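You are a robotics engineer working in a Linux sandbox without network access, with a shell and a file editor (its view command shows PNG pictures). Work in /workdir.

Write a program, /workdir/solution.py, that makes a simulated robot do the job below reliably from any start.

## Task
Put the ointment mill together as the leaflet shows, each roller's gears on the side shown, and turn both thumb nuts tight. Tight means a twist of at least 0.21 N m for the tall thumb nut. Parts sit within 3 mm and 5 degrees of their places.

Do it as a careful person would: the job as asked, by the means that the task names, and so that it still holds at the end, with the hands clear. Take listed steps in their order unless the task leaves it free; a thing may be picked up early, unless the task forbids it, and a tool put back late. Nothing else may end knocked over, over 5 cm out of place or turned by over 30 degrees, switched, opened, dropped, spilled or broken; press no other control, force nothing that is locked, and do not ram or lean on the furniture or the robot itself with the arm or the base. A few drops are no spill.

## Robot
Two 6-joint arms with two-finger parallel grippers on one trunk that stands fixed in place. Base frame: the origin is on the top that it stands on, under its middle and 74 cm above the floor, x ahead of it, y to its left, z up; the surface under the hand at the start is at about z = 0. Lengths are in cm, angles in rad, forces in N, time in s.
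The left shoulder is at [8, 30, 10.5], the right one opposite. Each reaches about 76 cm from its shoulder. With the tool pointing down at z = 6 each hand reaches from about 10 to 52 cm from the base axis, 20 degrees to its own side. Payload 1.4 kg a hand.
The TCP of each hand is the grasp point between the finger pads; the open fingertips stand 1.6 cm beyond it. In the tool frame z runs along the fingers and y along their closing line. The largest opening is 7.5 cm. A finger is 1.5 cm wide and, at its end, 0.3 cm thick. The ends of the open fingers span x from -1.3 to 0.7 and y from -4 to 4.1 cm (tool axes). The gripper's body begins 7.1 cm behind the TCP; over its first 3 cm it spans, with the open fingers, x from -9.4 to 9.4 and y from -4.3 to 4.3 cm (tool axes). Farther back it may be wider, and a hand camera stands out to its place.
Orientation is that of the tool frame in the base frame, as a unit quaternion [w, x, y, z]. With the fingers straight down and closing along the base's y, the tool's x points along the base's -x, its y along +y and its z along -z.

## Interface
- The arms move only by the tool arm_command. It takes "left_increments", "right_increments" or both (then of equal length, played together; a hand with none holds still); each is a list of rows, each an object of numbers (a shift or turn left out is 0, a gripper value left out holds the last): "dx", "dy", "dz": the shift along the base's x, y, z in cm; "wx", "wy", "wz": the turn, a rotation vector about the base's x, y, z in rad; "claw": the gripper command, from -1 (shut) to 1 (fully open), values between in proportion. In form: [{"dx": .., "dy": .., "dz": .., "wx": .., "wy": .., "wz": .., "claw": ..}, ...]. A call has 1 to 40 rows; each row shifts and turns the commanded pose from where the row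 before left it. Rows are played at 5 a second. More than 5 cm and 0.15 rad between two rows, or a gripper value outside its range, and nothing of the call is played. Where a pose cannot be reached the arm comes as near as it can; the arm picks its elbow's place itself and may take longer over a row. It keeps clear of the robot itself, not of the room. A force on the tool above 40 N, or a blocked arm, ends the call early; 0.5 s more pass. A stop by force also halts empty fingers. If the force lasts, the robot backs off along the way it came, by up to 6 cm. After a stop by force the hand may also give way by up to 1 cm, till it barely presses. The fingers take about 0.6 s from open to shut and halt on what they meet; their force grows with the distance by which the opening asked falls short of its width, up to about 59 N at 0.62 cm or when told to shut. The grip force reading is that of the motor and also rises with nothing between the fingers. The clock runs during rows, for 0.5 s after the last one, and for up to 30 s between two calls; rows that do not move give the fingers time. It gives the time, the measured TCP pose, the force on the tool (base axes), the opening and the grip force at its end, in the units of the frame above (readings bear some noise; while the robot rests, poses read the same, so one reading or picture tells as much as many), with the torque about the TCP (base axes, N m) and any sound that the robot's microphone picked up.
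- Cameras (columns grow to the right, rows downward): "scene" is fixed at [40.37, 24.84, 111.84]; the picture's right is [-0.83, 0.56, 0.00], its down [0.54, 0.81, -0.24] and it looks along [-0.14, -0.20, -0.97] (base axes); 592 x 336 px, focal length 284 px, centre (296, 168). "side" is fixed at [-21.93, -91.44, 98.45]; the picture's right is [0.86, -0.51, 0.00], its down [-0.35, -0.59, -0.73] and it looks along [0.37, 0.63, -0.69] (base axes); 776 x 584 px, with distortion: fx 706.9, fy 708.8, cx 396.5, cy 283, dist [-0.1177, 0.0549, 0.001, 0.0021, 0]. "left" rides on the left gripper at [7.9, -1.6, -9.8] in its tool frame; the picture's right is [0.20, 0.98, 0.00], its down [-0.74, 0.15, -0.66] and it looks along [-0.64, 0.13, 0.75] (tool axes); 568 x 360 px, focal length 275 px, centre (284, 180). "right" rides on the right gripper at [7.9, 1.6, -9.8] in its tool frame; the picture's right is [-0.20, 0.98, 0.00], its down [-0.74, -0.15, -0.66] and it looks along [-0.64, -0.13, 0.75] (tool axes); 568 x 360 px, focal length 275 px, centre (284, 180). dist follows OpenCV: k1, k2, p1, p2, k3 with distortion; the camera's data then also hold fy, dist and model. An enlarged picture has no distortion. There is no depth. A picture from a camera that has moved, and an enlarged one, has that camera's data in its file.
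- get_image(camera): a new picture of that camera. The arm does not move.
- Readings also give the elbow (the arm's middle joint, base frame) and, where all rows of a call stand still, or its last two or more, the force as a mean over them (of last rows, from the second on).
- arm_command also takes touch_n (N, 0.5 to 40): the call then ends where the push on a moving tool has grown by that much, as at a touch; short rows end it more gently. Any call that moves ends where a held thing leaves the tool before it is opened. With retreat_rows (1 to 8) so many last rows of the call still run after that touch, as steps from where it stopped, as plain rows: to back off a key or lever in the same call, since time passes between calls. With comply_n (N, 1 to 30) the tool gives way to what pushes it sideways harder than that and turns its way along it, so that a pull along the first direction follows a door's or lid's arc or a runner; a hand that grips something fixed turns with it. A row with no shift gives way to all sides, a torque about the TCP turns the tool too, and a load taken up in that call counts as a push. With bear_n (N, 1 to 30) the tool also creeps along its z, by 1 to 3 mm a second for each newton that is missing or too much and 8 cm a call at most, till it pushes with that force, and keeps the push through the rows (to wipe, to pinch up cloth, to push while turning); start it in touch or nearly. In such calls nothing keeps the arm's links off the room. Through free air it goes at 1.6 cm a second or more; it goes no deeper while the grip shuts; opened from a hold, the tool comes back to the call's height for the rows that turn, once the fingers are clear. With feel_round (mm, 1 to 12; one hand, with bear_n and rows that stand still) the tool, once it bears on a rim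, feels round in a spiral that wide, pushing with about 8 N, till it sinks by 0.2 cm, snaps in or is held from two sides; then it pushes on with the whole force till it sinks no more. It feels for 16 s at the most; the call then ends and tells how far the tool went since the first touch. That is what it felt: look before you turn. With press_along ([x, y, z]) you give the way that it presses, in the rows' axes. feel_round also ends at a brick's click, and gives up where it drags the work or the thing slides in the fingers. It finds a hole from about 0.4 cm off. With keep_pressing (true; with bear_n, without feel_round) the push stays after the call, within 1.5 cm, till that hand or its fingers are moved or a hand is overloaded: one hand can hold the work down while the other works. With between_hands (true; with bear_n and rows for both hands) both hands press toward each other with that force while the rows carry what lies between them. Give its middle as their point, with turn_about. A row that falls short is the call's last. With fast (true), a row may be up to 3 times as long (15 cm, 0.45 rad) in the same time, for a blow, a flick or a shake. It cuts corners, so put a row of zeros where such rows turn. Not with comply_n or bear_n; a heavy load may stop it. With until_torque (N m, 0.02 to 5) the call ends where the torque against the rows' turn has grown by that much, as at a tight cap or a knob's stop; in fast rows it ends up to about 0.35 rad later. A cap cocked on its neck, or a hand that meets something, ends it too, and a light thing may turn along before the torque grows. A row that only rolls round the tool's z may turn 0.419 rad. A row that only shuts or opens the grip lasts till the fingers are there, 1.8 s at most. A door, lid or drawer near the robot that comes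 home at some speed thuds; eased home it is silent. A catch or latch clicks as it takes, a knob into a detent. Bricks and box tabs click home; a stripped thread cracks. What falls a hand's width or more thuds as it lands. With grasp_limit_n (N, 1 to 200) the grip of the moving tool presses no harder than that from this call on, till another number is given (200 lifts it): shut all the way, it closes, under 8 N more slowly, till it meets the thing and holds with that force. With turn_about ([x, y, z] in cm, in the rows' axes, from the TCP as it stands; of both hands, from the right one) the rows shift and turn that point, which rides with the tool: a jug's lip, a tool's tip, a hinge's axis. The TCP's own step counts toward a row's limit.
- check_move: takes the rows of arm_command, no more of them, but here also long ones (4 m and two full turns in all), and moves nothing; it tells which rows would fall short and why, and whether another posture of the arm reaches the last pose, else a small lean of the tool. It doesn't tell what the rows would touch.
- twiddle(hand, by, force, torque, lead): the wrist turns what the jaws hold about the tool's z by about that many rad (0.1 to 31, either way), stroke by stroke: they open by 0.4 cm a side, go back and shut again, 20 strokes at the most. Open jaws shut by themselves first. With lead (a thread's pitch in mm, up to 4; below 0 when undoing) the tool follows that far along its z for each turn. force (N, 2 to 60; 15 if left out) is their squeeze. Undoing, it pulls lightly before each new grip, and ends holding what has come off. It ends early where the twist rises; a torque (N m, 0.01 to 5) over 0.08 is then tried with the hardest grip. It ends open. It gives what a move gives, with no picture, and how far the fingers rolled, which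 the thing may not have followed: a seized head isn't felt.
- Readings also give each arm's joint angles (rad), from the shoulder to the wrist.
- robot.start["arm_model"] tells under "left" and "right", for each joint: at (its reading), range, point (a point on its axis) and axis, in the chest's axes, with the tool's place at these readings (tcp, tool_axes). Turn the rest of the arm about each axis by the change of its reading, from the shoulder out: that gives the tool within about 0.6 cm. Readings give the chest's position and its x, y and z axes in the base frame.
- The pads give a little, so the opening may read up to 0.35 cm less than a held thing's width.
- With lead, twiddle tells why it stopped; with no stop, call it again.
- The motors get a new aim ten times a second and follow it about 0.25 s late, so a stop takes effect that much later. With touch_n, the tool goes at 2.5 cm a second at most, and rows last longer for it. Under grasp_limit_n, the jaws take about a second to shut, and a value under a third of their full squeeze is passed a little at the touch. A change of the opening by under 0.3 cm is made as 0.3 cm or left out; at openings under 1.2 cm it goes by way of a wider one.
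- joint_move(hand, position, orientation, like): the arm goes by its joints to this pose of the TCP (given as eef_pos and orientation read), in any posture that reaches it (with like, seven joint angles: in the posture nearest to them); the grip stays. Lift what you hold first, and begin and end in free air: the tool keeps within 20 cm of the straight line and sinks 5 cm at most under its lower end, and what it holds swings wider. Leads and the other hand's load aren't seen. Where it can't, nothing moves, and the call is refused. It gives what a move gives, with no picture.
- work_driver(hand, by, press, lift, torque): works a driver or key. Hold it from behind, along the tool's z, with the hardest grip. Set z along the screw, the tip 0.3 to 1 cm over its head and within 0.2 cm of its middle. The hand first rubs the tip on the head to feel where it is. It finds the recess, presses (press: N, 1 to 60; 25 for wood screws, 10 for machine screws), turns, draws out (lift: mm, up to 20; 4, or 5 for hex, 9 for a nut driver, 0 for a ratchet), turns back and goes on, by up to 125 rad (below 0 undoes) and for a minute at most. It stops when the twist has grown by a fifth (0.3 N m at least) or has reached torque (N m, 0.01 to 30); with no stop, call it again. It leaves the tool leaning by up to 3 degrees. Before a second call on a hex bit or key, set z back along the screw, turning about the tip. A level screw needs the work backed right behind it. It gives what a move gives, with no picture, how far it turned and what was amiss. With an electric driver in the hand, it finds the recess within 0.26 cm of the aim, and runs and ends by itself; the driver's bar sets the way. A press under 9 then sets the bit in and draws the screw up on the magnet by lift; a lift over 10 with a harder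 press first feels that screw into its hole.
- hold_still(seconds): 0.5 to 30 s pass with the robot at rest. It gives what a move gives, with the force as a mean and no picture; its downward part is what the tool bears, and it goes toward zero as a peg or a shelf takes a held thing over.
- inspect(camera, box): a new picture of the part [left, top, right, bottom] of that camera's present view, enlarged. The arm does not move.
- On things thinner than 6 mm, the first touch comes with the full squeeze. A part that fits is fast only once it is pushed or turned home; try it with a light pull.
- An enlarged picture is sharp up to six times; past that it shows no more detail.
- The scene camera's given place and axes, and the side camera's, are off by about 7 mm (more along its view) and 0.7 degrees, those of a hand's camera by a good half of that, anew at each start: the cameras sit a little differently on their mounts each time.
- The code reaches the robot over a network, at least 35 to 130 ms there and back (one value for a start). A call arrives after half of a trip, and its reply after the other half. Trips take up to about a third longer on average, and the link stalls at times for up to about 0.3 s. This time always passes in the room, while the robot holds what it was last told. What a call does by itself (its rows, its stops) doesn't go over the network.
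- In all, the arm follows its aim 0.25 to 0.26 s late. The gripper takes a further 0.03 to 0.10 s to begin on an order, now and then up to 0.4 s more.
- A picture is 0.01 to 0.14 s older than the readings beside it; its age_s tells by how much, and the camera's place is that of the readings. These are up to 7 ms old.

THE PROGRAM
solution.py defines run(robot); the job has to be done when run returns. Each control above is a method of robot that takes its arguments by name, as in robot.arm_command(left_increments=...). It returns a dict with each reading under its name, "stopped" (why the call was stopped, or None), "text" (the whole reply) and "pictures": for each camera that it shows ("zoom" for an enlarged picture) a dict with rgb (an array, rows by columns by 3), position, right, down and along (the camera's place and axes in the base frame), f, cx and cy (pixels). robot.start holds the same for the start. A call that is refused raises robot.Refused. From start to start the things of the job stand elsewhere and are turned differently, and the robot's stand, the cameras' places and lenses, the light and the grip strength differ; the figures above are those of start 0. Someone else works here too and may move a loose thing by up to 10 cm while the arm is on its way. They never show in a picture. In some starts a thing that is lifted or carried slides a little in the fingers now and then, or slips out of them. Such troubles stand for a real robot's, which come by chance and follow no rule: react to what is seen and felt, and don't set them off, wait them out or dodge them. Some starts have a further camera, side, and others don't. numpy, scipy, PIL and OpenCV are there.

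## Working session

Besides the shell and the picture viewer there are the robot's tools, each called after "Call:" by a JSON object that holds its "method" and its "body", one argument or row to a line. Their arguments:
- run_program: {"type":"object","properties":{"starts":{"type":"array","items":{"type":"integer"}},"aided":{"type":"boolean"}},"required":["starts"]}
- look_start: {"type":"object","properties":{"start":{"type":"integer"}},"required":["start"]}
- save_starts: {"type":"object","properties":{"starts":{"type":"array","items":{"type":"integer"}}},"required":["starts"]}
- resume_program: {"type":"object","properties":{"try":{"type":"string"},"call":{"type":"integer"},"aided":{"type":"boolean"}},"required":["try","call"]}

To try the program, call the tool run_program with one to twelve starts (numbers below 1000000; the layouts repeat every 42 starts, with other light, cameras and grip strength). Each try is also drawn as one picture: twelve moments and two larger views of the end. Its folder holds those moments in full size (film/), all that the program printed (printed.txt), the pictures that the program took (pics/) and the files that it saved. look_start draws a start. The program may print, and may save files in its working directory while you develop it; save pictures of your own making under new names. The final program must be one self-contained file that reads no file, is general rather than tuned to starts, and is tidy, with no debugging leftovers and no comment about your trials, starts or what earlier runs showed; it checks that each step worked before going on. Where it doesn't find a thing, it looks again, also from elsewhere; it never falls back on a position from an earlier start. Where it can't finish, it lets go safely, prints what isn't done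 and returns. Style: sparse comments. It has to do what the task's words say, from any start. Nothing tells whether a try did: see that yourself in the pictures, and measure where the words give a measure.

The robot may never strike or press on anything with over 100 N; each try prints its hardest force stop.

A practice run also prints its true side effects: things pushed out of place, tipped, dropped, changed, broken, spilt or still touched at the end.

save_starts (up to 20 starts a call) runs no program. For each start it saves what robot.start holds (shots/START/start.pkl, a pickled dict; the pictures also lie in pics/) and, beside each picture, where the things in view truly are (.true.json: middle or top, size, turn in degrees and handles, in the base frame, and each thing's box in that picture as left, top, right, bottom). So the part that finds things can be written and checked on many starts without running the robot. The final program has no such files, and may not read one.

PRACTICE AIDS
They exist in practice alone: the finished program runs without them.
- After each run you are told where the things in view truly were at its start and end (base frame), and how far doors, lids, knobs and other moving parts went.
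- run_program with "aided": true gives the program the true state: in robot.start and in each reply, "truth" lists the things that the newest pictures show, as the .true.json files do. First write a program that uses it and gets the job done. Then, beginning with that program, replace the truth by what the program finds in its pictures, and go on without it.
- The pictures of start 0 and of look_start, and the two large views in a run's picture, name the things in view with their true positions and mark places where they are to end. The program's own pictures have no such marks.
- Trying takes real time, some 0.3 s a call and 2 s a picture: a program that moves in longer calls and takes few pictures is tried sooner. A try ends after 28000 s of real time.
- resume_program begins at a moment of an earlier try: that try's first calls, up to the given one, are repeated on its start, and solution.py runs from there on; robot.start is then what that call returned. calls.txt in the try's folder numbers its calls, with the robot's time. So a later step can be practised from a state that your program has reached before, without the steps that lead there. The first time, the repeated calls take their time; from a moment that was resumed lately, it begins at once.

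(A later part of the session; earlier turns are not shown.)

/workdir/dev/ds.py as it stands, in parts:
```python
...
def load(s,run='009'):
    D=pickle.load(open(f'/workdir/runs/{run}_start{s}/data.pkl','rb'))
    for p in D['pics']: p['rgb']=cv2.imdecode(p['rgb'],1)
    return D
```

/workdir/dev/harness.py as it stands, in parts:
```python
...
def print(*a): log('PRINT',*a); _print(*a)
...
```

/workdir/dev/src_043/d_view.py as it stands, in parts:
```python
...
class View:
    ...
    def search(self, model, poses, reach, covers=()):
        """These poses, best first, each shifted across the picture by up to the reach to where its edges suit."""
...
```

View /workdir/dev/m.png

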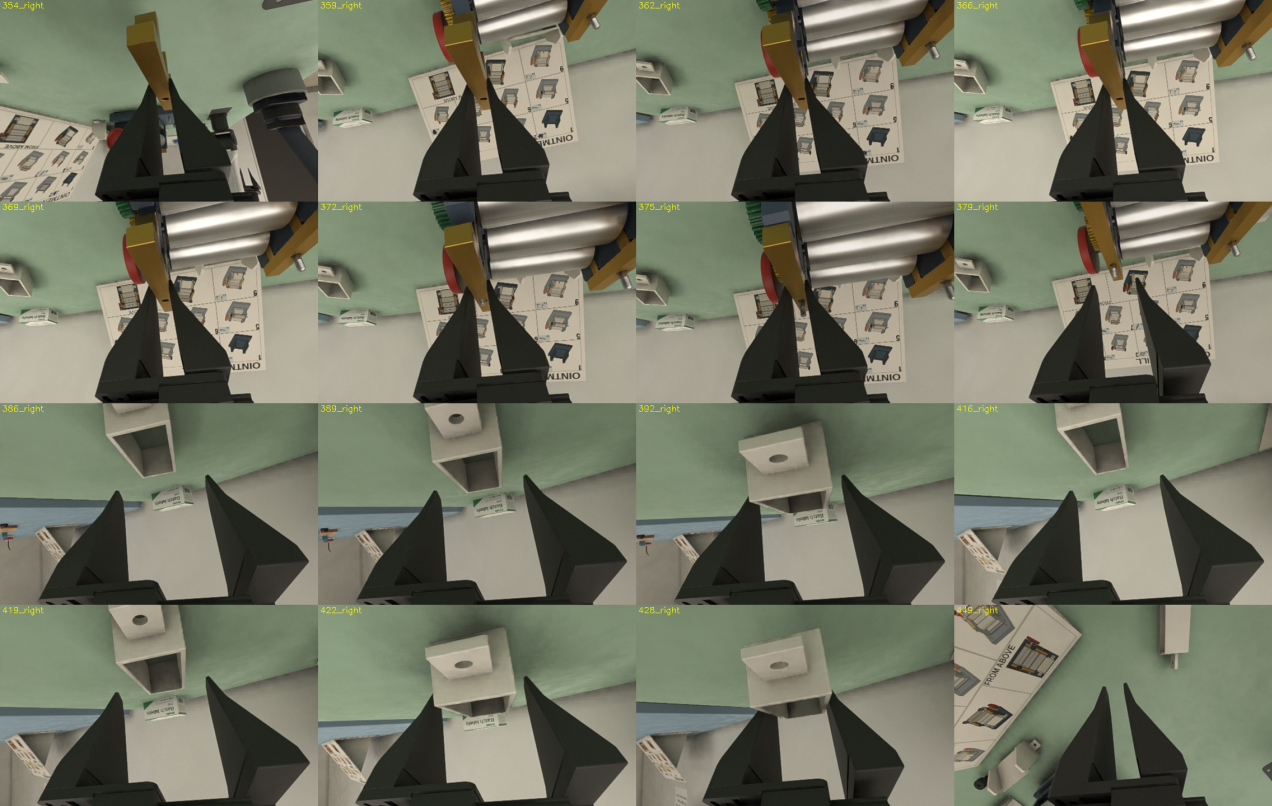

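```bash
cd /workdir; sed -n '1,218p;251,330p' src/d_view.py
```

```text
# ---------------------------------------------------------------- pictures

Match = collections.namedtuple("Match", "T share count")


def camera_pose(picture):
    U, _, V = np.linalg.svd(np.array([picture[axis] for axis in ("right", "down", "along")]).T)
    return pose(U @ V, picture["position"])


def grown(mask, pixels):
    kernel = cv2.getStructuringElement(cv2.MORPH_ELLIPSE, (2 * pixels + 1,) * 2)
    return cv2.dilate(mask.astype(np.uint8), kernel) > 0


class View:
    """A picture with its pinhole camera. `covers` are the (model, pose, growth) of all that may stand in the way."""

    def __init__(self, rgb, camera, f, centre):
        self.rgb, self.camera, self.f, self.centre = np.ascontiguousarray(rgb), camera, f, np.array(centre)
        self.size = np.array(rgb.shape[1::-1])
        self.seen, self.fingers = np.ones(rgb.shape[:2], bool), np.zeros(rgb.shape[:2], bool)
        self.table_colour = None

    @property
    def eye(self):
        return self.camera[:3, 3]

    def project(self, P):
        P = apply(inv(self.camera), P)
        return np.clip(P[..., :2] / np.maximum(P[..., 2:], 0.01) * self.f + self.centre, -2e4, 2e4)

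    def ground(self, uv, z=0.0):
        """Where the rays of these pixels reach the height z."""
        ray = np.insert((uv - self.centre) / self.f, 2, 1, axis=-1) @ self.camera[:3, :3].T
        return self.eye + ray * (z - self.eye[2]) / np.minimum(ray[..., 2:], -0.05)

    def at(self, image, uv):
        u, v = np.moveaxis(np.clip(uv, 0, self.size - 1).astype(int), -1, 0)
        return image[v, u]

    def shows(self, P, covers=()):
        uv = self.project(P)
        shown = ((uv > 3) & (uv < self.size - 3)).all(1) & self.at(self.seen, uv)
        for model, T, growth in covers:
            back = inv(T)
            shown[shown] = ~model.hides(apply(back, self.eye), apply(back, P[shown]), growth)
        return shown

    def silhouette(self, model, T, corner=(0, 0), size=None, scale=1.0):
        image = np.zeros((self.size if size is None else size)[::-1], np.uint8)
        for solid in model.solids:
            uv = (self.project(apply(T, solid.corners)) - corner) * scale - 0.5
            cv2.fillConvexPoly(image, cv2.convexHull(np.int32(uv * 8)), 1, shift=3)
        return image > 0

    def colours(self):
        """Masks of the colours, told by how they differ from the table's."""
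        smooth = cv2.GaussianBlur(self.rgb.astype(np.float32), (0, 0), 1.2)
        r, g, b = np.moveaxis(np.log((smooth + 6) / np.float32(self.table_colour + 6)), -1, 0)
        u, v, dark = r - g, b - g, r + g + b < -1.8
        bare = (np.hypot(u, v) < 0.075) & ~dark
        pale = (np.hypot(u - 0.13, v - 0.09) < 0.12) & ~bare
        return dict(bare=bare, pale=pale, black=grown(~grown(~(pale & dark), 2), 5) & dark, blue=(v - u > 0.13) & (v > 0.12),
                    yellow=(v < -0.25) & (u > 0.12), red=(u > 0.43) & (v > -0.25), green=u < -0.2)

    def image(self):
        """The picture in units of its own grain."""
        image = cv2.GaussianBlur(np.sqrt(self.rgb + np.float32(10)), (0, 0), 0.7)
        steps = norm(image[::4, 2::4] - image[::4, :-2:4], axis=2)[self.seen[::4, 2::4]]
        return image / max(float(np.percentile(steps, 40)), 0.06)

    def slopes(self):
        """The direction of the edges at each pixel, as a complex number of twice the angle."""
        smooth = cv2.GaussianBlur(self.image, (0, 0), 2.2)
        gx, gy = cv2.Sobel(smooth, -1, 1, 0), cv2.Sobel(smooth, -1, 0, 1)
        xx, xy, yy = (gx * gx).sum(2), (gx * gy).sum(2), (gy * gy).sum(2)
        return (xx - yy + 2j * xy) / (xx + yy + 30)

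    def mute(self, kind, covers):
        """Keeps searches off the edges that the covers account for, and off those far from the kind's colour."""
        uv = np.int32(np.vstack([self.edges(model, T, covers)[1] for model, T, _ in covers]))
        known = np.zeros_like(self.seen)
        known[uv[:, 1], uv[:, 0]] = True
        coloured = grown(self.colours[kind.colour], 6) | (kind not in (BAR, NUT))
        self.slopes *= ~grown(known, 3) & ~grown(self.fingers, 5) & coloured

    def edges(self, model, T, covers=(), every=1):
        """The model's visible edge points, their pixels and their normals in the picture."""
        P, t = model.outline(apply(inv(T), self.eye), every)
        shown = self.shows(apply(T, P), covers)
        P, ahead = apply(T, P[shown]), apply(T, (P + 0.01 * t)[shown])
        uv = self.project(P)
        return P, uv, unit(self.project(ahead) - uv)[:, ::-1] * (1, -1)

    def steps(self, uv, normals, reach):
        """Offsets and weights of the steps in colour along the normals."""
        s = np.arange(-reach - 2, reach + 3)
        lines = uv[:, None] + s[:, None] * normals[:, None] - 0.5
        profile = sum(cv2.remap(self.image, np.float32(lines + k * normals[:, None, ::-1] * (1, -1)), None, cv2.INTER_LINEAR,
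                                borderMode=cv2.BORDER_REPLICATE) for k in (-2, 0, 2)) / 3
        rise = norm(profile[:, 2:] - profile[:, :-2], axis=2)
        a, b, c = rise[:, :-2], rise[:, 1:-1], rise[:, 2:]
        offsets = s[2:-2] + np.clip(0.5 * (a - c) / np.minimum(a - 2 * b + c, -1e-6), -0.5, 0.5)
        return offsets, ((b >= a) & (b > c)) * np.clip(1 - 1.3 / np.maximum(b, 1), 0, 1)

    def fit(self, model, prior, spread, covers=(), start=None, pivot=None, reaches=(10, 7, 4, 3, 3)):
        """Lays the model's edges on the picture's. The prior is off by about `spread`, in the pivot's axes.

        Gives the pose, the share of the visible edge points that were found, and their count."""
        pivot = shift(*apply(prior, model.middle)) if pivot is None else pivot
        T, share = prior if start is None else start, 0.0
        stiffness = np.diag(np.array(spread) ** -2.0)
        for reach in reaches:
            P, uv, normals = self.edges(model, T, covers)
            if len(P) < 12:
                return Match(T, 0.0, len(P))
            offsets, strengths = self.steps(uv, normals, reach)
            moved = T @ inv(prior) @ pivot
            C, axes = apply(inv(self.camera), P), (inv(self.camera) @ moved)[:3, :3]
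            slope = np.c_[normals, -(normals * C[:, :2]).sum(1) / C[:, 2]] * self.f / C[:, 2:] @ axes
            J, d, pull = np.c_[slope, np.cross(apply(inv(moved), P), slope)], np.zeros(6), stiffness @ gap(moved, pivot)
            for width in reach * np.array([0.5, 0.4, 0.3, 0.3]):
                near = strengths * np.exp(-0.5 * ((offsets - (J @ d)[:, None]) / width) ** 2)
                best = near.argmax(1)[:, None]
                weights = near.max(1) / (2 * width) ** 2 * min(1, 200 / len(P))
                d = np.linalg.solve(J.T * weights @ J + stiffness,
                                    J.T * weights @ np.take_along_axis(offsets, best, 1)[:, 0] + pull)
            T = moved @ nudge(d) @ inv(moved) @ T
            hits = np.exp(-0.5 * (offsets - (J @ d)[:, None]) ** 2) * np.minimum(strengths / 0.6, 1)
            share = hits.max(1).sum() / (len(P) + 4)
        return Match(T, share, len(P))

    def best_fit(self, model, prior, spread, covers, starts, pivot=None, rounds=5, scatter=0.3, kind=None):
        """The best fit from these starts, and from others strewn round the best so far. With a kind, its colour counts."""
        pivot = shift(*apply(prior, model.middle)) if pivot is None else pivot
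        if kind:
            field = np.where(self.colours[kind.colour], 1.0, -1.0) * ~self.fingers
            field /= self.silhouette(kind.painted, prior).sum() + 2000

        def merit(found):
            colour = field[self.silhouette(kind.painted, found.T)].sum() if kind else 0
            return found.share + colour - 0.01 * ((gap(pivot, found.T @ inv(prior) @ pivot) / spread) ** 2).sum()

        best = max((self.fit(model, prior, spread, covers, start, pivot) for start in starts), key=merit)
        sizes = np.minimum(np.multiply(spread, 0.6), scatter * np.repeat((1, 0.1), 3)) * np.linspace(1.4, 0.4, rounds)[:, None]
        for d in rng.normal(0, sizes):
            start = pivot @ nudge(d) @ inv(pivot) @ best.T
            best = max(best, self.fit(model, prior, spread, covers, start, pivot, (7, 5, 4, 3, 3)), key=merit)
        return best

    def search(self, model, poses, reach, covers=()):
        """These poses, best first, each shifted across the picture by up to the reach to where its edges suit."""
        found = [(-1.0, poses[0])]
        for T in poses:
            P, uv, normals = self.edges(model, T, covers, 1 + len(model.p) // 700)
            if len(P) >= 12:
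                per_cm = self.f / apply(inv(self.camera), P)[:, 2].mean()
                span = np.arange(-round(reach * per_cm / 3), round(reach * per_cm / 3) + 1) * 3
                moves = np.stack(np.meshgrid(span, span), -1).reshape(-1, 2)
                scores = (self.at(self.slopes, uv + moves[:, None]) @ (normals @ (1, -1j)) ** 2).real / len(P)
                move = self.camera[:3, :2] @ moves[scores.argmax()] / per_cm
                found.append((scores.max(), shift(*move) @ T))
        return [T for _, T in sorted(found, key=lambda pair: -pair[0])][:len(poses)]

    def slide(self, model, poses, reach, covers):
        """The best two of a search, brought back along the line of sight to the level on which they stood."""
        guesses = np.array(self.search(model, poses, reach, covers)[:2])
        there = apply(guesses, model.middle)
        heights = there[:, 2] - lowest(model, guesses) + lowest(model, poses[0])
        return shift(*(self.ground(self.project(there), heights[:, None]) - there).T) @ guesses

    def seek(self, kind, T, reach, covers):
        """The best fit of a thing that stands as at T, or about the reach aside."""
        model, spread = kind.model, (reach, reach, np.clip(0.27 * reach, 0.4, 0.8), 0.012, 0.012, 0.2)
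        turned = about(apply(T, model.middle), rz(np.linspace(-0.06, 0.06, 7) * reach)) @ T
        guesses = np.vstack([self.slide(model, shift(z=level * reach) @ turned, reach, covers) for level in (0, -0.3, 0.3)])
        rough = self.best_fit(model, T, spread, covers, [T, *guesses], rounds=30, scatter=0.9, kind=kind).T
        return self.best_fit(model, T, spread, covers, rough @ shift(np.array([0, -4.2, 4.2])), rounds=10, kind=kind)

    def recognise(self, kind, T, reach, covers):
        """Like seek, but the thing may also stand the other way round or have tipped over."""
        def evidence(match):
            return (match.share - 0.4) * match.count + 0.5 * (self.paint(kind, match.T, covers) - 0.4).sum() * (kind in ROLLERS)

        found = self.seek(kind, T, reach, covers)
        if kind in (BAR, CHUTE, *ROLLERS):
            found = max(found, self.seek(kind, T @ rz(PI), reach, covers), key=evidence)
        if len(kind.rests) > 1 and lowest(kind.model, T) < 1.5:
            turned = shift(*apply(T, kind.model.middle)[:2], lowest(kind.model, T)) @ rz(ALL_ROUND)
            ways = [turned @ shift(*-apply(rest, kind.model.middle)[:2]) @ rest for rest in kind.rests]
            rivals = [self.seek(kind, self.slide(kind.model, poses, reach, covers)[0], reach, covers) for poses in ways]
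            found = max(found, *rivals, key=lambda match: match.share + 0.08 * (match is found))
        if kind is BAR:
            ways = found.T @ rz(HALVES)
            found = found._replace(T=max(ways, key=lambda way: self.hole(way, covers) + 0.001 * way[:, 0] @ T[:, 0]))
        return found

    def paint(self, kind, T, covers=()):
        """For points strewn over the thing's visible painted side: whether they have its colour."""
        P = apply(T, kind.painted.surface)
        return self.at(self.colours[kind.colour], self.project(P[self.shows(P, [*covers, (kind.model, T, 0)])]))

    def painted(self, kind, T, covers=()):
        return np.r_[self.paint(kind, T, covers), [0.6] * 5].mean()

    def hole(self, T, covers=()):
        """How plainly a bar at T shows its hole: below 0 where there is none, 0 where that cannot be seen."""
        line = apply(T, np.linspace((0.9, 0, 3.6), (3.3, 0, 3.6), 17))
        if unit(self.eye - line[8]) @ T[:3, 2] < 0.3 or not self.shows(line[5:12], covers).all():
            return 0.0
        red = self.at(self.rgb[..., 0], self.project(line[self.shows(line, covers)])) + 5.0
        return np.log(np.median(red) / red.min()) - 0.12


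    def guesses(self, kind, taken):
        """Poses, best first, at which the thing's silhouette suits a patch of its colour."""
        free = self.seen & self.table & ~taken
        patches = np.uint8(self.colours[kind.colour] & free)
        _, _, stats, centres = cv2.connectedComponentsWithStats(cv2.morphologyEx(patches, cv2.MORPH_OPEN, np.ones((3, 3))))
        layers = [(kind.painted, self.colours[kind.colour])]
        if kind.painted is not kind.model:
            layers.append((kind.model, ~self.colours["bare"]))
        fields = [np.where(mask, np.float32(1), np.float32(-1)) * free for _, mask in layers]
        scale, found = min(1.0, 3.5 / kind.model.radius), []
        half = np.full(2, int(kind.model.radius * 1.5 / self.CELL * scale))
        for rest, label in itertools.product(kind.rests, range(1, len(stats))):
            area, middle = stats[label, cv2.CC_STAT_AREA] * scale ** 2, apply(rest, kind.model.middle)
            place = self.ground(centres[label], middle[2])
            poses = shift(*place) @ rz(np.linspace(-0.3, 0.3, 13) if kind is LEAFLET else ALL_ROUND) @ shift(*-middle) @ rest
            corner = centres[label] - half / scale
            if area < 0.25 * self.silhouette(kind.painted, poses[0], corner, 2 * half, scale).sum():
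                continue
            M = np.c_[np.eye(2) * scale, 2 * half - centres[label] * scale]
            windows = [cv2.warpAffine(field, M, tuple((4 * half).tolist())) for field in fields]
            turned = []
            for T in poses:
                shapes = [np.float32(self.silhouette(model, T, corner, 2 * half, scale)) for model, _ in layers]
                suits = sum(cv2.matchTemplate(w, s, cv2.TM_CCORR) / (s.sum() + 1) for w, s in zip(windows, shapes))
                _, score, _, spot = cv2.minMaxLoc(suits / len(layers))
                there = self.ground(centres[label] + (spot - half) / scale, middle[2])
                score -= 0.5 * max(0, 1 - shapes[0].sum() / area) + 0.1 * (rest[2, 2] < 0.9)
                turned.append((score, shift(*there - place) @ T))
            scores = np.array([score for score, _ in turned])
            peaks = np.flatnonzero(scores >= np.max([np.roll(scores, k) for k in range(-3, 4)], axis=0))
            found += [turned[i] for i in sorted(peaks, key=lambda i: -scores[i])[:4]]
        return sorted(found, key=lambda guess: -guess[0])

    def refit(self, model, T, reach, covers):
        turned = about(apply(T, model.middle), rz(np.linspace(-0.12, 0.12, 7) * reach ** 0.5)) @ T
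        return self.best_fit(model, T, self.FLAT, covers, self.search(model, turned, reach, covers)[:3] + [T])

    def find(self, kind, taken, covers, least):
        """The pose of a thing of this kind that lies on the table, or None."""
        def merit(entry):
            suits, found = entry
            return suits + found.share + 0.3 * (kind in ROLLERS and found.share > 0.55)

        guesses = [(suits, T) for suits, T in self.guesses(kind, taken) if 6 < T[0, 3] < 68 or kind is LEAFLET]
        rough = sorted(((suits, self.fit(kind.model, T, self.FLAT, covers)) for suits, T in guesses[:12]), key=merit)
        rough = [entry for entry in rough[:-3] if entry[1].T[2, 2] > 0.9 and len(kind.rests) > 1][-1:] + rough[-3:]
        fine = [(suits, self.refit(kind.model, found.T, 1, covers)) for suits, found in rough if suits + found.share > 0.75]
        fine = [entry for entry in fine if merit(entry) > least and (entry[1].share > 0.4 or kind is LEAFLET)]
        if fine:
            T = max(fine, key=merit)[1].T
            return max(T @ rz(HALVES), key=self.hole) if kind is BAR else T
```

```bash
cd /workdir; cat dev/harness.py; for i in 7 8 9; do echo "--- x$i"; cat dev/x$i.py; done; echo; cat dev/t21.py
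```

```text
# ================================================================ dev harness
import pickle as _pk, time as _tm, os as _os, glob as _gl, json as _js, traceback as _tb
np.set_printoptions(precision=2,suppress=True,linewidth=200)
_L=open('log.txt','w'); _S=dict(clock=0,calls=0,n=0,truth={},wr=[],bench=None)
CFG=globals().get('CFG',{})
def log(*a): _L.write(f"{_S['clock']:.0f}#{_S['calls']} "+' '.join(' '.join(map(str,a)).split()).replace('[ ','[')+'\n'); _L.flush()
_print=print
def print(*a): log('PRINT',*a); _print(*a)
class _Proxy:
    def __init__(s,r): s._r=r; s.start=r.start; s.Refused=r.Refused
    def __getattr__(s,k):
        f=getattr(s._r,k)
        def g(**kw):
            r=f(**kw); _S['calls']+=1; _S['clock']=r.get('clock',_S['clock']); _S['reply']=r
            if r.get('truth'): _S['truth']=r['truth']
            if r.get('stopped'): log('STOPPED',r['stopped'])
            for key in r:
                if key not in('stopped','text','taken','truth','pictures','clock') and not key.startswith(('left_','right_','chest')) and not key.startswith('stop') and 'joints allow' not in key and 'times;' not in key: log('KEY',key,r[key])
            return r
        return g
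def _wrap(cls,name):
    def deco(f):
        old=getattr(cls,name,None)
        if old: setattr(cls,name,lambda s,*a,**k:f(old,s,*a,**k))
    return deco
def _name(model): return next((k.name for k in (FRAME,RACK,LEAFLET,*LOOSE) if k.model is model),'?')
def _dots(im,view,model,T,covers,k=1,good=(0,255,0)):
    P,uv,n=view.edges(model,T,covers)
    if len(P)<1: return 0
    o,w=view.steps(uv,n,3); ok=((abs(o)<1.2)&(w>.3)).any(1)
    for q,g in zip(uv,ok): cv2.circle(im,tuple(int(v) for v in (q*k-.5)*16),12,good if g else (0,0,255),-1,cv2.LINE_AA,4)
    return len(P)
def _fit(old,s,model,prior,spread,covers=(),*a,**k):
    _S['depth']=_S.get('depth',0)+1
    try: T,share,_=found=old(s,model,prior,spread,covers,*a,**k)
    finally: _S['depth']-=1
    if type(s) is View and not _S['depth']:
        if not hasattr(s,'im'): _S['n']+=1; s.no=_S['n']; s.fits=[]; s.im=((cv2.resize(s.rgb[...,::-1],None,fx=1.5,fy=1.5,interpolation=cv2.INTER_CUBIC)/255)**.7*255).astype(np.uint8)
        n=_dots(s.im,s,model,T,covers,1.5,(0,255,0) if model is FRAME.model else (255,255,0)); cv2.imwrite(f'v{s.no:03d}.jpg',s.im[::-1,::-1])
        m=shift(*apply(prior,model.middle)); d=gap(m,T@inv(prior)@m); kind=next((k for k in LOOSE if k.model is model),None)
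        log(f'  fit v{s.no} {_name(model)} q{share*100:.0f} n{n}',f'p{s.painted(kind,T,covers)*100:.0f}' if kind else '',d[:3],np.round(d[3:]*1e3).astype(int))
        if hasattr(s,'info'):
            C=inv(s.camera); s.fits.append(dict(name=_name(model),prior=C@prior,T=C@T,share=share,covers=[(_name(m),C@X,g) for m,X,g in covers]))
            _pk.dump(dict(s.info,fits=s.fits,png=cv2.imencode('.png',s.rgb)[1],camera=s.camera,colour=s.table_colour),open(f'v{s.no:03d}.pkl','wb'))
    return found
_wrap(View,'fit')(_fit); _wrap(View,'best_fit')(_fit)
@_wrap(Bench,'look')
def _f(old,s,arm,*a,**k):
    v=old(s,arm,*a,**k); v.info=dict(side=arm.side,opening=arm.opening,mount=arm.mount,read=arm.read,truth=_S['truth'],frame=s.frame.T,load=arm.load and arm.load.kind.name); return v
@_wrap(Arm,'trim')
def _f(old,s,goal,points,*a,**k):
    e=lambda:(apply(s.tool,points)-apply(goal,points)).mean(0); e0=e(); n=old(s,goal,points,*a,**k); log('  trim',k,e0,'->',e(),n); return n
@_wrap(Arm,'follow')
def _f(old,s,path,*a,**k):
    old(s,path,*a,**k); log('  follow',s.name[0],len(path),s.tool[:3,3].round(1),'err',(s.tool-s.fk(path[-1]))[:3,3],np.round((s.q-path[-1])*1e3).astype(int),'w',s.opening)
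@_wrap(Arm,'play')
def _f(old,s,aims,*a,**k):
    import sys; b=s.read; a0=s.aim; who=sys._getframe(2).f_code.co_name; loc=sys._getframe(2).f_locals
    try: return old(s,aims,*a,**k)
    finally: _S['wr'].append(dict(t=_S['clock'],arm=s.name,who=who,before=b,aim0=a0,aims=np.array(aims)[-12:],after=s.read,sag=s.sag(s.q),M=s.moment,load=s.load and s.load.kind.name,w=s.load and s.load.kind.weight,hold=s.hold,step=loc.get('step')))
def _yaw(T): return np.degrees(np.arctan2(T[1,0],T[0,0]))
def _cmp(b):
    out=[]
    for t in b.things:
        key={'red roller':'red g','yellow roller':'yellow','green roller':'green'}.get(t.kind.name,t.kind.name)
        tr=[u for u in b.robot.start.get('truth',[]) if key in u['name']]; c=apply(t.T,t.model.middle)
        if tr: u=min(tr,key=lambda u:norm(c-u['centre'])); out.append(f"{key}{(c-u['centre'])[:2].round(1)}{(_yaw(t.T)-u['yaw']+45)%90-45:.0f}")
        else: out.append(f'{key}@{c[:2].round(1)}{_yaw(t.T):.0f}')
    return ' '.join(out)
@_wrap(Bench,'identify')
def _f(old,s,plan,*a,**k):
    t0=_tm.process_time(); r=old(s,plan,*a,**k); im=plan.rgb[...,::-1].copy(); _S['n']+=1
    _pk.dump((plan.eye,cv2.imencode('.png',plan.rgb)[1],np.packbits(plan.seen),plan.table_colour),open(f"plan{_S['n']:03d}.pkl",'wb'))
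    for t in s.things: _dots(im,plan,t.model,t.T,())
    cv2.imwrite(f"v{_S['n']:03d}.jpg",im); log('identify v%d'%_S['n'],f'{_tm.process_time()-t0:.0f}s missing',[k.name for k in r],_cmp(s)); return r
@_wrap(Bench,'route')
def _f(old,s,*a,**k):
    t0=_tm.process_time()
    try: return old(s,*a,**k)
    finally:
        if _tm.process_time()-t0>1: log('  route time',round(_tm.process_time()-t0,1))
@_wrap(Bench,'calibrate')
def _f(old,s):
    m=[a.mount for a in s.arms]; old(s)
    for a,x in zip(s.arms,m): log('calib',np.round(a.offset*1e3),gap(x,a.mount)*[1,1,1,1e3,1e3,1e3])
    log(_cmp(s))
def _key(kind): return {'red roller':'red g','yellow roller':'yellow','green roller':'green'}.get(kind.name,kind.name)
def _true(b,kind,T):
    """truth of the thing (relative to the frame) and the error of T against it"""
    tr=[u for u in _S['truth'] if _key(kind) in u['name']]; fr=[u for u in [*_S['truth'],*b.robot.start.get('truth',[])] if 'frame' in u['name']]
    if not tr or not fr: return ''
    c=apply(T,kind.model.middle)-b.frame.T[:3,3]; o=np.array(fr[0]['centre'])*(1,1,0); u=min(tr,key=lambda u:norm(c+o-u['centre']))
    return f"TRUE {(u['centre']-o).round(1)} yaw {u['yaw']:.0f} tilt {u.get('tilt')} mine-true {(c+o-u['centre']).round(1)} myaw {_yaw(T):.0f} frame {fr[0]['centre'][:2]} {fr[0]['yaw']:.0f}"
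@_wrap(Job,'next_move')
def _f(old,s,thing,*a,**k):
    r=old(s,thing,*a,**k); log('MOVE',thing.kind.name,r[0].name,'grip',r[1][:3,3].round(1),r[1][:3,2],'from',thing.T[:3,3].round(1),'tilt',round(np.degrees(np.arccos(min(1,thing.T[2,2])))),'to',r[2].args[-1][:3,3].round(1),round(r[2].args[-1][2,2],2),getattr(r[2].func,'__name__','fit')); return r
@_wrap(Job,'grips')
def _f(old,s,arm,thing,*a,**k):
    r=old(s,arm,thing,*a,**k)
    if len(a)<3 or a[2]<.1: log('  grips',arm.name,np.flatnonzero(np.isfinite(r[0]))[:12])
    return r
@_wrap(Bench,'inspect_load')
def _f(old,s,arm,*a,**k):
    r=old(s,arm,*a,**k); log('  load',(inv(s.frame.T)@arm.tool@arm.hold)[:3,3],_true(s,arm.load.kind,arm.tool@arm.hold),'F',np.round(_S['reply'].get(arm.name+'_ft_force',0))); return r
@_wrap(Job,'check')
def _f(old,s,arm,thing,*a,**k):
    n=_S['n']
    try: return old(s,arm,thing,*a,**k)
    finally: log('CHECK',thing.kind.name,thing.fitted,'looks',_S['n']-n,_true(s,thing.kind,thing.T))
@_wrap(Arm,'claw')
def _f(old,s,*a,**k):
    T=s.tool; old(s,*a,**k); log('  claw',a,s.opening,(s.tool-T)[:3,3])
@_wrap(Arm,'dip')
def _f(old,s,d,*a,**k):
    T=s.tool; old(s,d,*a,**k); log('  dip',round(d,2),(s.tool-T)[:3,3])
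@_wrap(Arm,'jiggle')
def _f(old,s,m,*a,**k):
    T=s.tool; old(s,m,*a,**k); log('  jiggle',np.round(a,2),(s.tool-T)[:3,3],np.round(m*1e3).astype(int))
@_wrap(Job,'withstands')
def _f(old,s,arm,nut):
    c=_S['calls']; r=old(s,arm,nut); log('TWIST',r,_S['calls']-c,arm.moment[2],'z %.2f'%nut.T[2,3],_true(s,NUT,nut.T)[:32]); return r
@_wrap(Bench,'hunt')
def _f(old,s,thing):
    arm=s.arms[int(apply(thing.T,thing.model.middle)[1]<0)]; T0=thing.T; t0=_tm.process_time(); n=_S['n']; _S['hunt']=[]
    try: old(s,thing)
    finally:
        _S['depth']=0; V=_S.pop('hunt')
        _pk.dump(dict(kind=thing.kind.name,T0=T0,T=thing.T,known=[(t.kind.name,t.T) for t in s.known],truth=_S['truth'],side=arm.side,opening=arm.opening,
            views=[(cv2.imencode('.png',v.rgb)[1],v.camera,v.table_colour,[(_name(m),X,g) for m,X,g in c]) for v,c in V]),open(f'hunt{n:03d}.pkl','wb'))
        for v,c in V: v.fit(thing.model,thing.T,[.01]*3+[.001]*3,c)
        log('HUNT',n,thing.kind.name,thing in s.things,f'{_tm.process_time()-t0:.0f}s tilt',round(np.degrees(np.arccos(np.clip(thing.T[2,2],-1,1)))),_true(s,thing.kind,thing.T))
@_wrap(View,'mute')
def _f(old,s,kind,covers): _S['depth']=1; _S['hunt'].append((s,covers)); old(s,kind,covers)
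@_wrap(Job,'measure')
def _f(old,s,*a,**k): _S['found']=old(s,*a,**k); return _S['found']
def _exc(old,s,*a,**k):
    try: return old(s,*a,**k)
    except Trouble: raise
    except Exception: log('EXC',[f'{f.name}:{f.lineno}' for f in _tb.extract_tb(__import__('sys').exc_info()[2]) if f.name not in('_f','<lambda>','_exc')],_tb.format_exc().splitlines()[-1]); raise
for _n in('install','prepare','regroup'): _wrap(Job,_n)(_exc)
@_wrap(Plan,'refit')
def _f(old,s,model,T,reach,*a):
    r=old(s,model,T,reach,*a)
    if reach>1: log('FRAMEFIT',gap(T,r.T),r.share)
    return r
Trouble.__init__=lambda s,m:(Exception.__init__(s,m),log('TROUBLE',m))[0]
class _P(_pk.Pickler):
    def persistent_id(s,o):
        for k,v in _NAMED.items():
            if o is v: return k
        if isinstance(o,type) and globals().get(o.__name__) is o: return 'cls:'+o.__name__
class _U(_pk.Unpickler):
    def persistent_load(s,k): return globals()[k[4:]] if k.startswith('cls:') else _NAMED[k]
_NAMED={k:v for k,v in globals().items() if isinstance(v,Kind)}
_NAMED.update({k+'.m':v.model for k,v in list(_NAMED.items())})
def checkpoint(b,tag):
    keep={k:vars(b.plan).pop(k) for k in('colours','image','slopes','table') if k in vars(b.plan)}
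    _P(open(f"ck_{_S['clock']}.pkl",'wb')).dump((b,b.robot.start,_S['calls'],_S['n'],_S['reply'].get('left_eef_pos'),_S['reply'].get('right_eef_pos'))); vars(b.plan).update(keep)
    log('CHECKPOINT',tag,f'cpu {_tm.process_time():.0f}')
_run=globals().get('run')
def run(robot):
    r=_NAMED['robot']=_Proxy(robot); b=None
    if robot.start.get('clock',1)>0:
        c=robot.start['clock']
        for f in sorted(_gl.glob('/workdir/runs/*/ck_*.pkl'),key=lambda f:abs(float(f.split('ck_')[1][:-4])-c)):
            b,r.start,_S['calls'],_S['n'],pl,pr=_U(open(f,'rb')).load()
            if norm(np.r_[pl,pr]-np.r_[robot.start['left_eef_pos'],robot.start['right_eef_pos']])<.5: break
        log('resumed',f,c); _S['clock']=c; _S['reply']=robot.start
    try: main(r,b)
    except BaseException: log('EXC',[f'{f.name}:{f.lineno}' for f in _tb.extract_tb(__import__('sys').exc_info()[2]) if f.name not in('_f','<lambda>')],_tb.format_exc().splitlines()[-1]); _print(_tb.format_exc()[-100:])
    finally:
        _pk.dump(_S['wr'],open('wr.pkl','wb')); log('END cpu',round(_tm.process_time()),'rss',__import__('resource').getrusage(0).ru_maxrss//1000)
--- x7
def main(robot,b):
    b=Job(robot); b.persist(b.prepare)
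    for i in range(3):
        b.tried.clear(); b.persist(b.install,SEATS[0]); b.placed[SEATS[0]].fitted=i==2
    for seat in SEATS[7:9]: b.persist(b.bring,seat)
    log('DONE')
--- x8
def main(robot,b):
    b=Job(robot); b.persist(b.prepare)
    for seat in SEATS[4:6]: b.persist(b.install,seat)
    for i in range(5):
        b.tried.clear(); b.persist(b.install,SEATS[6]); b.placed[SEATS[6]].fitted=i==4
    log('DONE')
--- x9
def main(robot,b):
    b=Job(robot); out=[]
    for arm in b.arms: arm.jump(np.r_[arm.q[0], STANCES[0, 1:]])
    for arm in b.arms: arm.jump(arm.stance())
    for arm,op in((b.arms[1],7.5),(b.arms[0],3)):
        q0=np.array([0,-.3,1.8,1.3,0,0]); arm.jump(q0); arm.claw(op)
        Q=rng.uniform((-1.2,-1.1,1.7,-.3,-1.1,-2),(1.2,.6,2.88,1.48,1.1,2),(60000,6)); T=arm.fk(Q)
        Q=Q[(T[:,2,3]>2)&(T[:,2,3]<25)&(lowest(arm.hand[0],T)>2.5)&(T[:,2,2]<-.1)][:12000]
        c=np.concatenate([b.clearance(arm,x) for x in np.array_split(Q,60)])
        Q=np.vstack([Q[(c>-1)&(c<2.29)][:450],Q[c>2.29][:250]])
        for i,q in enumerate(Q):
            T=arm.fk(np.linspace(q0,q,5)); rows=[dict(zip(("dx","dy","dz","wx","wy","wz"),r)) for r in np.c_[np.diff(T[:,:3,3],axis=0),rotvec(T[1:]@inv(T[:-1]))].tolist()]
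            r=robot._r.check_move(**{arm.name+'_increments':rows}); out.append((arm.side,op,q,r['text']))
            if i%50==0: _pk.dump(out,open('cm.pkl','wb'))
        arm.jump(arm.stance())
    _pk.dump(out,open('cm.pkl','wb'))

# planner feasibility after a thing has been moved by up to 10 cm
src=open('/workdir/dev/t5.py').read().split("if __name__")[0]; exec(src)
R=np.random.default_rng(int(sys.argv[1])); N=int(sys.argv[2]); far=float(sys.argv[3])
done=0
while done<N:
    s=int(R.integers(42)); j=fake(bench(s))
    k=int(R.choice([7,8])); seat=SEATS[k]
    if sum(t.kind is seat.kind for t in j.things)<1+(k in(4,5,7,8)): continue
    for se in SEATS[:k]:
        th=next((t for t in j.things if t.kind is se.kind and not t.fitted),None)
        if th: th.T=j.frame.T@se.T; th.fitted=True
    th=next(t for t in j.things if t.kind is seat.kind and not t.fitted)
    a=R.uniform(-PI,PI); d=R.uniform(5,10); p=th.T[:3,3]+d*np.array([np.cos(a),np.sin(a),0]); yaw=np.arctan2(th.T[1,0],th.T[0,0])+R.normal(0,.3)
    rest=th.kind.rests[1] if th.kind is NUT and R.random()<.4 else th.kind.rests[0]
    th.T=shift(*p)@rz(yaw)@rest; P=apply(th.T,th.model.skin)
    if min(norm(p[:2]-(6,30*x)) for x in BOTH)<far: continue
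    if min(m.distance(apply(inv(T),P),3).min() for m,T in [(t.model,t.T) for t in j.besides(th)]+[(FIXTURES,np.eye(4))])<1 or P[:,0].min()<0 or P[:,0].max()>74: continue
    done+=1; T0=th.T; r=attempt(j,seat)
    print('F' if 'FAIL' in r else 'o',s,th.kind.name,T0[:2,3].round(),'R%.0f'%min(norm(p[:2]-(6,30*x)) for x in BOTH),'yaw%.0f'%np.degrees(yaw),'lying'*int(T0[2,2]<.9),r,flush=True)
```

```bash
cd /workdir; cat > dev/a22.py <<'E'
import glob,re,sys
n=0
for f in sorted(glob.glob('/workdir/runs/0[2-9]*/log.txt')):
    L=open(f).read().splitlines()
    if not any('CHECKPOINT 0' in l for l in L): continue
    n+=1; out=[]; mv=None; tw=False; k=0
    for i,l in enumerate(L):
        if ' MOVE ' in l: mv=l; tw=False; k+=1; t0=None
        if 'TWIST' in l: tw=True
        if 'claw (0,)' in l: t0=int(l.split('#')[0])
        if ('STOPPED' in l and 'left the tool' in l or 'slipped from' in l) and not tw and mv:
            nx=next((x for x in L[i:] if ' MOVE ' in x),'')
            g=re.search(r'MOVE (.*?) (left|right) grip (\[.*?\]) (\[.*?\])',mv); h=re.search(r'from (\[.*?\]) tilt (\d+)',nx); h0=re.search(r'from (\[.*?\])',mv)
            out.append(f"#{k} {g[1]} {g[4]} +{int(l.split('#')[0])-(t0 or 0)}s {h0[1]}->{h and h[1]} t{h and h[2]}")
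    if out: print(f.split('/')[3],' | '.join(out))
print(n)
E
python dev/a22.py
```

```text
021_start1 #12 thumb nut [-0.17 -0. -0.98] +414s [14.5 23.4 -0. ]->None tNone | #12 thumb nut [-0.17 -0. -0.98] +456s [14.5 23.4 -0. ]->None tNone | #12 thumb nut [-0.17 -0. -0.98] +499s [14.5 23.4 -0. ]->None tNone | #12 thumb nut [-0.17 -0. -0.98] +572s [14.5 23.4 -0. ]->None tNone | #12 thumb nut [-0.17 -0. -0.98] +798s [14.5 23.4 -0. ]->None tNone
021_start38 #9 thumb nut [0.34 0. -0.94] +349s [51.2 31.5 -0. ]->None tNone
021_start6 #11 thumb nut [0.34 -0. -0.94] +382s [20.5 23.9 -0. ]->None tNone | #11 thumb nut [0.34 -0. -0.94] +574s [20.5 23.9 -0. ]->None tNone | #11 thumb nut [0.34 -0. -0.94] +670s [20.5 23.9 -0. ]->None tNone | #11 thumb nut [0.34 -0. -0.94] +837s [20.5 23.9 -0. ]->None tNone | #11 thumb nut [0.34 -0. -0.94] +1047s [20.5 23.9 -0. ]->None tNone | #11 thumb nut [0.34 -0. -0.94] +1195s [20.5 23.9 -0. ]->None tNone
023_start46 #7 hopper [0. 0.34 -0.94] +7s [36.4 -37.4 0. ]->None tNone | #8 hopper [-0. -0.34 -0.94] +3s [38.4 -36.3 0. ]->None tNone
025_start135 #8 hopper [0. 0.34 -0.94] +2s [29.4 -47.9 0. ]->None tNone
027_start147 #7 bearing bar [0.17 0. -0.98] +2s [18.4 -4.9 0. ]->[18.6 -4.2 0.7] t90 | #10 bearing bar [-0.34 -0. -0.94] +17s [26.7 -3.3 24.9]->[24. -1.5 0.7] t90
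027_start152 #9 bearing bar [0.17 -0. -0.98] +10s [28.7 -39.1 0. ]->None tNone
027_start153 #9 hopper [0. 0.64 -0.77] +3s [32. -18.8 0. ]->[32.5 -19. 0. ] t0
028_start160 #13 bearing bar [0. -0. -1.] +2s [47.2 -25.3 -0.8]->[47.4 -25.1 0.3] t88 | #21 bearing bar [0.17 0. -0.98] +7s [22.1 -3. -0. ]->[15.3 -5. 0.6] t79
028_start162 #21 hopper [-0. -0.17 -0.98] +2s [30.6 10. 11.2]->[30.5 10.3 11.6] t1
028_start165 #1 drip pan [0. 0.5 -0.87] +6s [23.3 -10.6 -0. ]->[23.1 -10.9 -0. ] t0
034_start304 #5 bearing bar [-0.34 0. -0.94] +2s [52.1 -22.5 -0. ]->[52.2 -22.6 -0. ] t0
034_start305 #5 bearing bar [0.34 -0. -0.94] +3s [35.7 -64.6 -0. ]->[35.5 -64.1 -0. ] t0
034_start307 #9 bearing bar [0.17 0. -0.98] +3s [23.6 -28.7 0. ]->[23.5 -28.5 -0. ] t0
034_start309 #8 bearing bar [0. -0. -1.] +2s [25.9 -35.3 -0. ]->[24.8 -38.6 0.7] t90
038_start321 #7 bearing bar [-0.5 0. -0.87] +6s [59.6 -11.3 -0. ]->[60.6 -13. 0.7] t90
038_start327 #1 drip pan [-0. -0.34 -0.94] +3s [27.9 -5.8 0. ]->[27. -5.8 0. ] t0
039_start325 #8 hopper [0. 0.64 -0.77] +2s [36.7 -21.4 -0. ]->[37. -20.9 -0. ] t0
039_start334 #5 bearing bar [0.5 -0. -0.87] +15s [58.2 -21.1 -0. ]->[24.3 -15.5 -0. ] t0
041_start347 #1 drip pan [0.37 0.6 -0.71] +3s [19.6 -36.3 -0. ]->[19. -35.2 0. ] t0
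042_start355 #8 bearing bar [0.34 0. -0.94] +2s [23.8 -24.4 -0.3]->[24.8 -21.4 -0. ] t0 | #14 chute [-0.5 0. -0.87] +16s [55.5 -47.3 0. ]->[34.7 -24. 0. ] t0
042_start357 #6 bearing bar [0.34 0. -0.94] +3s [54. -18.5 -0. ]->[53.4 -17.1 0.7] t90
131
```

```bash
cd /workdir; for r in 023_start46 025_start135; do grep -A14 "left the tool" runs/$r/log.txt | cut -c1-170 | tail -15; echo; done; grep -h "hopper" runs/042_start357/log.txt | head -3 | cut -c1-200; python - <<'E'
import pickle,glob
d=pickle.load(open(sorted(glob.glob('/workdir/runs/042_start357/v*.pkl'))[3],'rb'))
for t in d['truth']:
    if 'hopper' in t['name'] or 'chute' in t['name']: print(t)
E
```

```text
662#350 TROUBLE the right arm stopped: stopped in row 9 (right hand): the held thing left the tool; the commanded pose is now the measured one
664#351 claw (1.5,) 1.48 [-0. -0.01 -0. ]
666#352 follow r 4 [35.6 -36.3 10.2] err [-0.1 -0.01 0.07] [-2 -6 3 1 1 -1] w 1.48
672#353 follow r 27 [-4.9 -51. 24.3] err [-0.06 0.18 0.07] [-4 -3 -1 4 -2 1] w 1.48
673#360 FRAMEFIT [-0. 0.01 0. -0. 0. 0.03]
673#360 identify v94 3s missing [] frame[0. -0.9]-2 leaflet[-1. -1.5]6 rack[-0.1 -0.6]0 drip pan[11.4 17.6]38 red g[9.1 -24.6]-14 yellow[7.4 -30.7]-14 green[0. -15.9]-14 
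673#360 grips left []
673#360 grips right [0 1 2 3 4 5 6 8 9 10 11 12]
673#360 grips left [0 1 2 3 8 9 10 11]
673#360 grips right [0 1 2 3 8 9 10 11]
673#360 MOVE hopper right grip [-0. -0.2 2.8] [0. 0.5 -0.87] from [39.4 -35.8 0. ] to [35. 3.9 10.7] True
684#361 follow r 29 [37.9 -35.4 7.7] err [-0.01 0.03 0.05] [1 -5 4 -4 0 1] w 1.48
686#362 claw (np.float64(7.5),) 7.49 [-0.01 0. 0. ]
687#364 fit v95 hopper q79 n182 p97 [-1.55 -0.33 -0.25] [-1 22 -30]
689#365 follow r 4 [36.9 -35.8 5.5] err [0.03 0.06 0.04] [1 -3 3 -4 1 -2] w 7.49

795#408 TROUBLE the right arm stopped: stopped in row 9 (right hand): the held thing left the tool; the commanded pose is now the measured one
796#409 claw (1.5,) 1.49 [-0.01 -0.01 -0. ]
799#410 follow r 4 [29.4 -47.1 10.5] err [-0.06 0.08 0.03] [0 -5 4 0 2 -4] w 1.49
804#411 follow r 23 [-5.2 -53.1 25.2] err [0.15 0.04 -0.08] [5 0 2 4 -2 -6] w 1.49
805#420 FRAMEFIT [-0.01 0.04 0. 0. 0. -0. ] 0.7630202793445244
805#420 FRAMEFIT [-0.06 0.04 0. 0. -0. -0. ] 0.7147832381125863
805#420 identify v113 4s missing [] frame[1. -0.2]-0 leaflet[0.6 -0.5]-1 rack[1.3 0. ]-1 drip pan[-0.6 17.8]7 red g[-0.4 -22.1]7 yellow[-4.6 -28.8]7 green[-6.9 -13.9]7 be
805#420 grips left []
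805#420 grips right [0 1 2 3 4 5 6 7 8 9 10 11]
805#420 grips left [0 1 2 8 9 10]
805#420 grips right [0 1 2 3 8 9 10 11]
805#420 MOVE hopper right grip [-0. 0.2 2.9] [-0. -0.34 -0.94] from [29.9 -48.8 0. ] to [36. -5.2 10.7] True
816#421 follow r 23 [30.4 -47.9 7.7] err [0.02 -0.01 -0.07] [0 -2 4 -7 0 4] w 1.49
818#422 claw (np.float64(7.5),) 7.5 [-0.02 -0.01 0. ]
819#424 fit v114 hopper q81 n233 p98 [-0.32 -0.17 0.02] [-11 4 10]

18#12 identify v1 6s missing [] frame[0.5 0.1]-0 leaflet[0.7 -0.1]-0 rack[0.7 0.1]-1 red g[0.8 0.1]-1 yellow[0.8 0.1]-1 green[0.7 0.1]-1 drip pan[0.6 0.4]-1 chute[0.4 -0. ]-0 hopper[0.3 0.2]-1 bearing
150#68 frame[-0.6 -0.1]1 leaflet[-0.4 -0.3]-0 rack[-0.4 -0.1]-1 red g[-0.3 -0.1]-1 yellow[-0.3 -0.1]-1 green[-0.4 -0.1]-1 drip pan[-0.5 0.2]-1 chute[-0.7 -0.2]-0 hopper[-0.8 0. ]-1 bearing bar[-0.7 -0
604#329 identify v79 5s missing [] frame[-0.6 -0.1]1 leaflet[-0.4 -0.3]-0 rack[-0.4 -0.1]-1 drip pan[17.7 21. ]11 red g[-2.5 -26.7]-12 yellow[-4.3 -32.9]-12 green[-11.8 -18.3]-12 chute[-0.7 -0.2]-0 ho
{'name': 'outlet chute', 'centre': [37.2, -9.2, 3.3], 'size': [14.8, 5.8, 6.6], 'yaw': 154.0, 'tilt': 0, 'foot_top_z': [0.0, 6.6]}
{'name': 'feed hopper', 'centre': [22.9, -30.9, 1.9], 'size': [14.8, 4.4, 3.8], 'yaw': -62.0, 'tilt': 0, 'foot_top_z': [0.0, 3.8]}
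```

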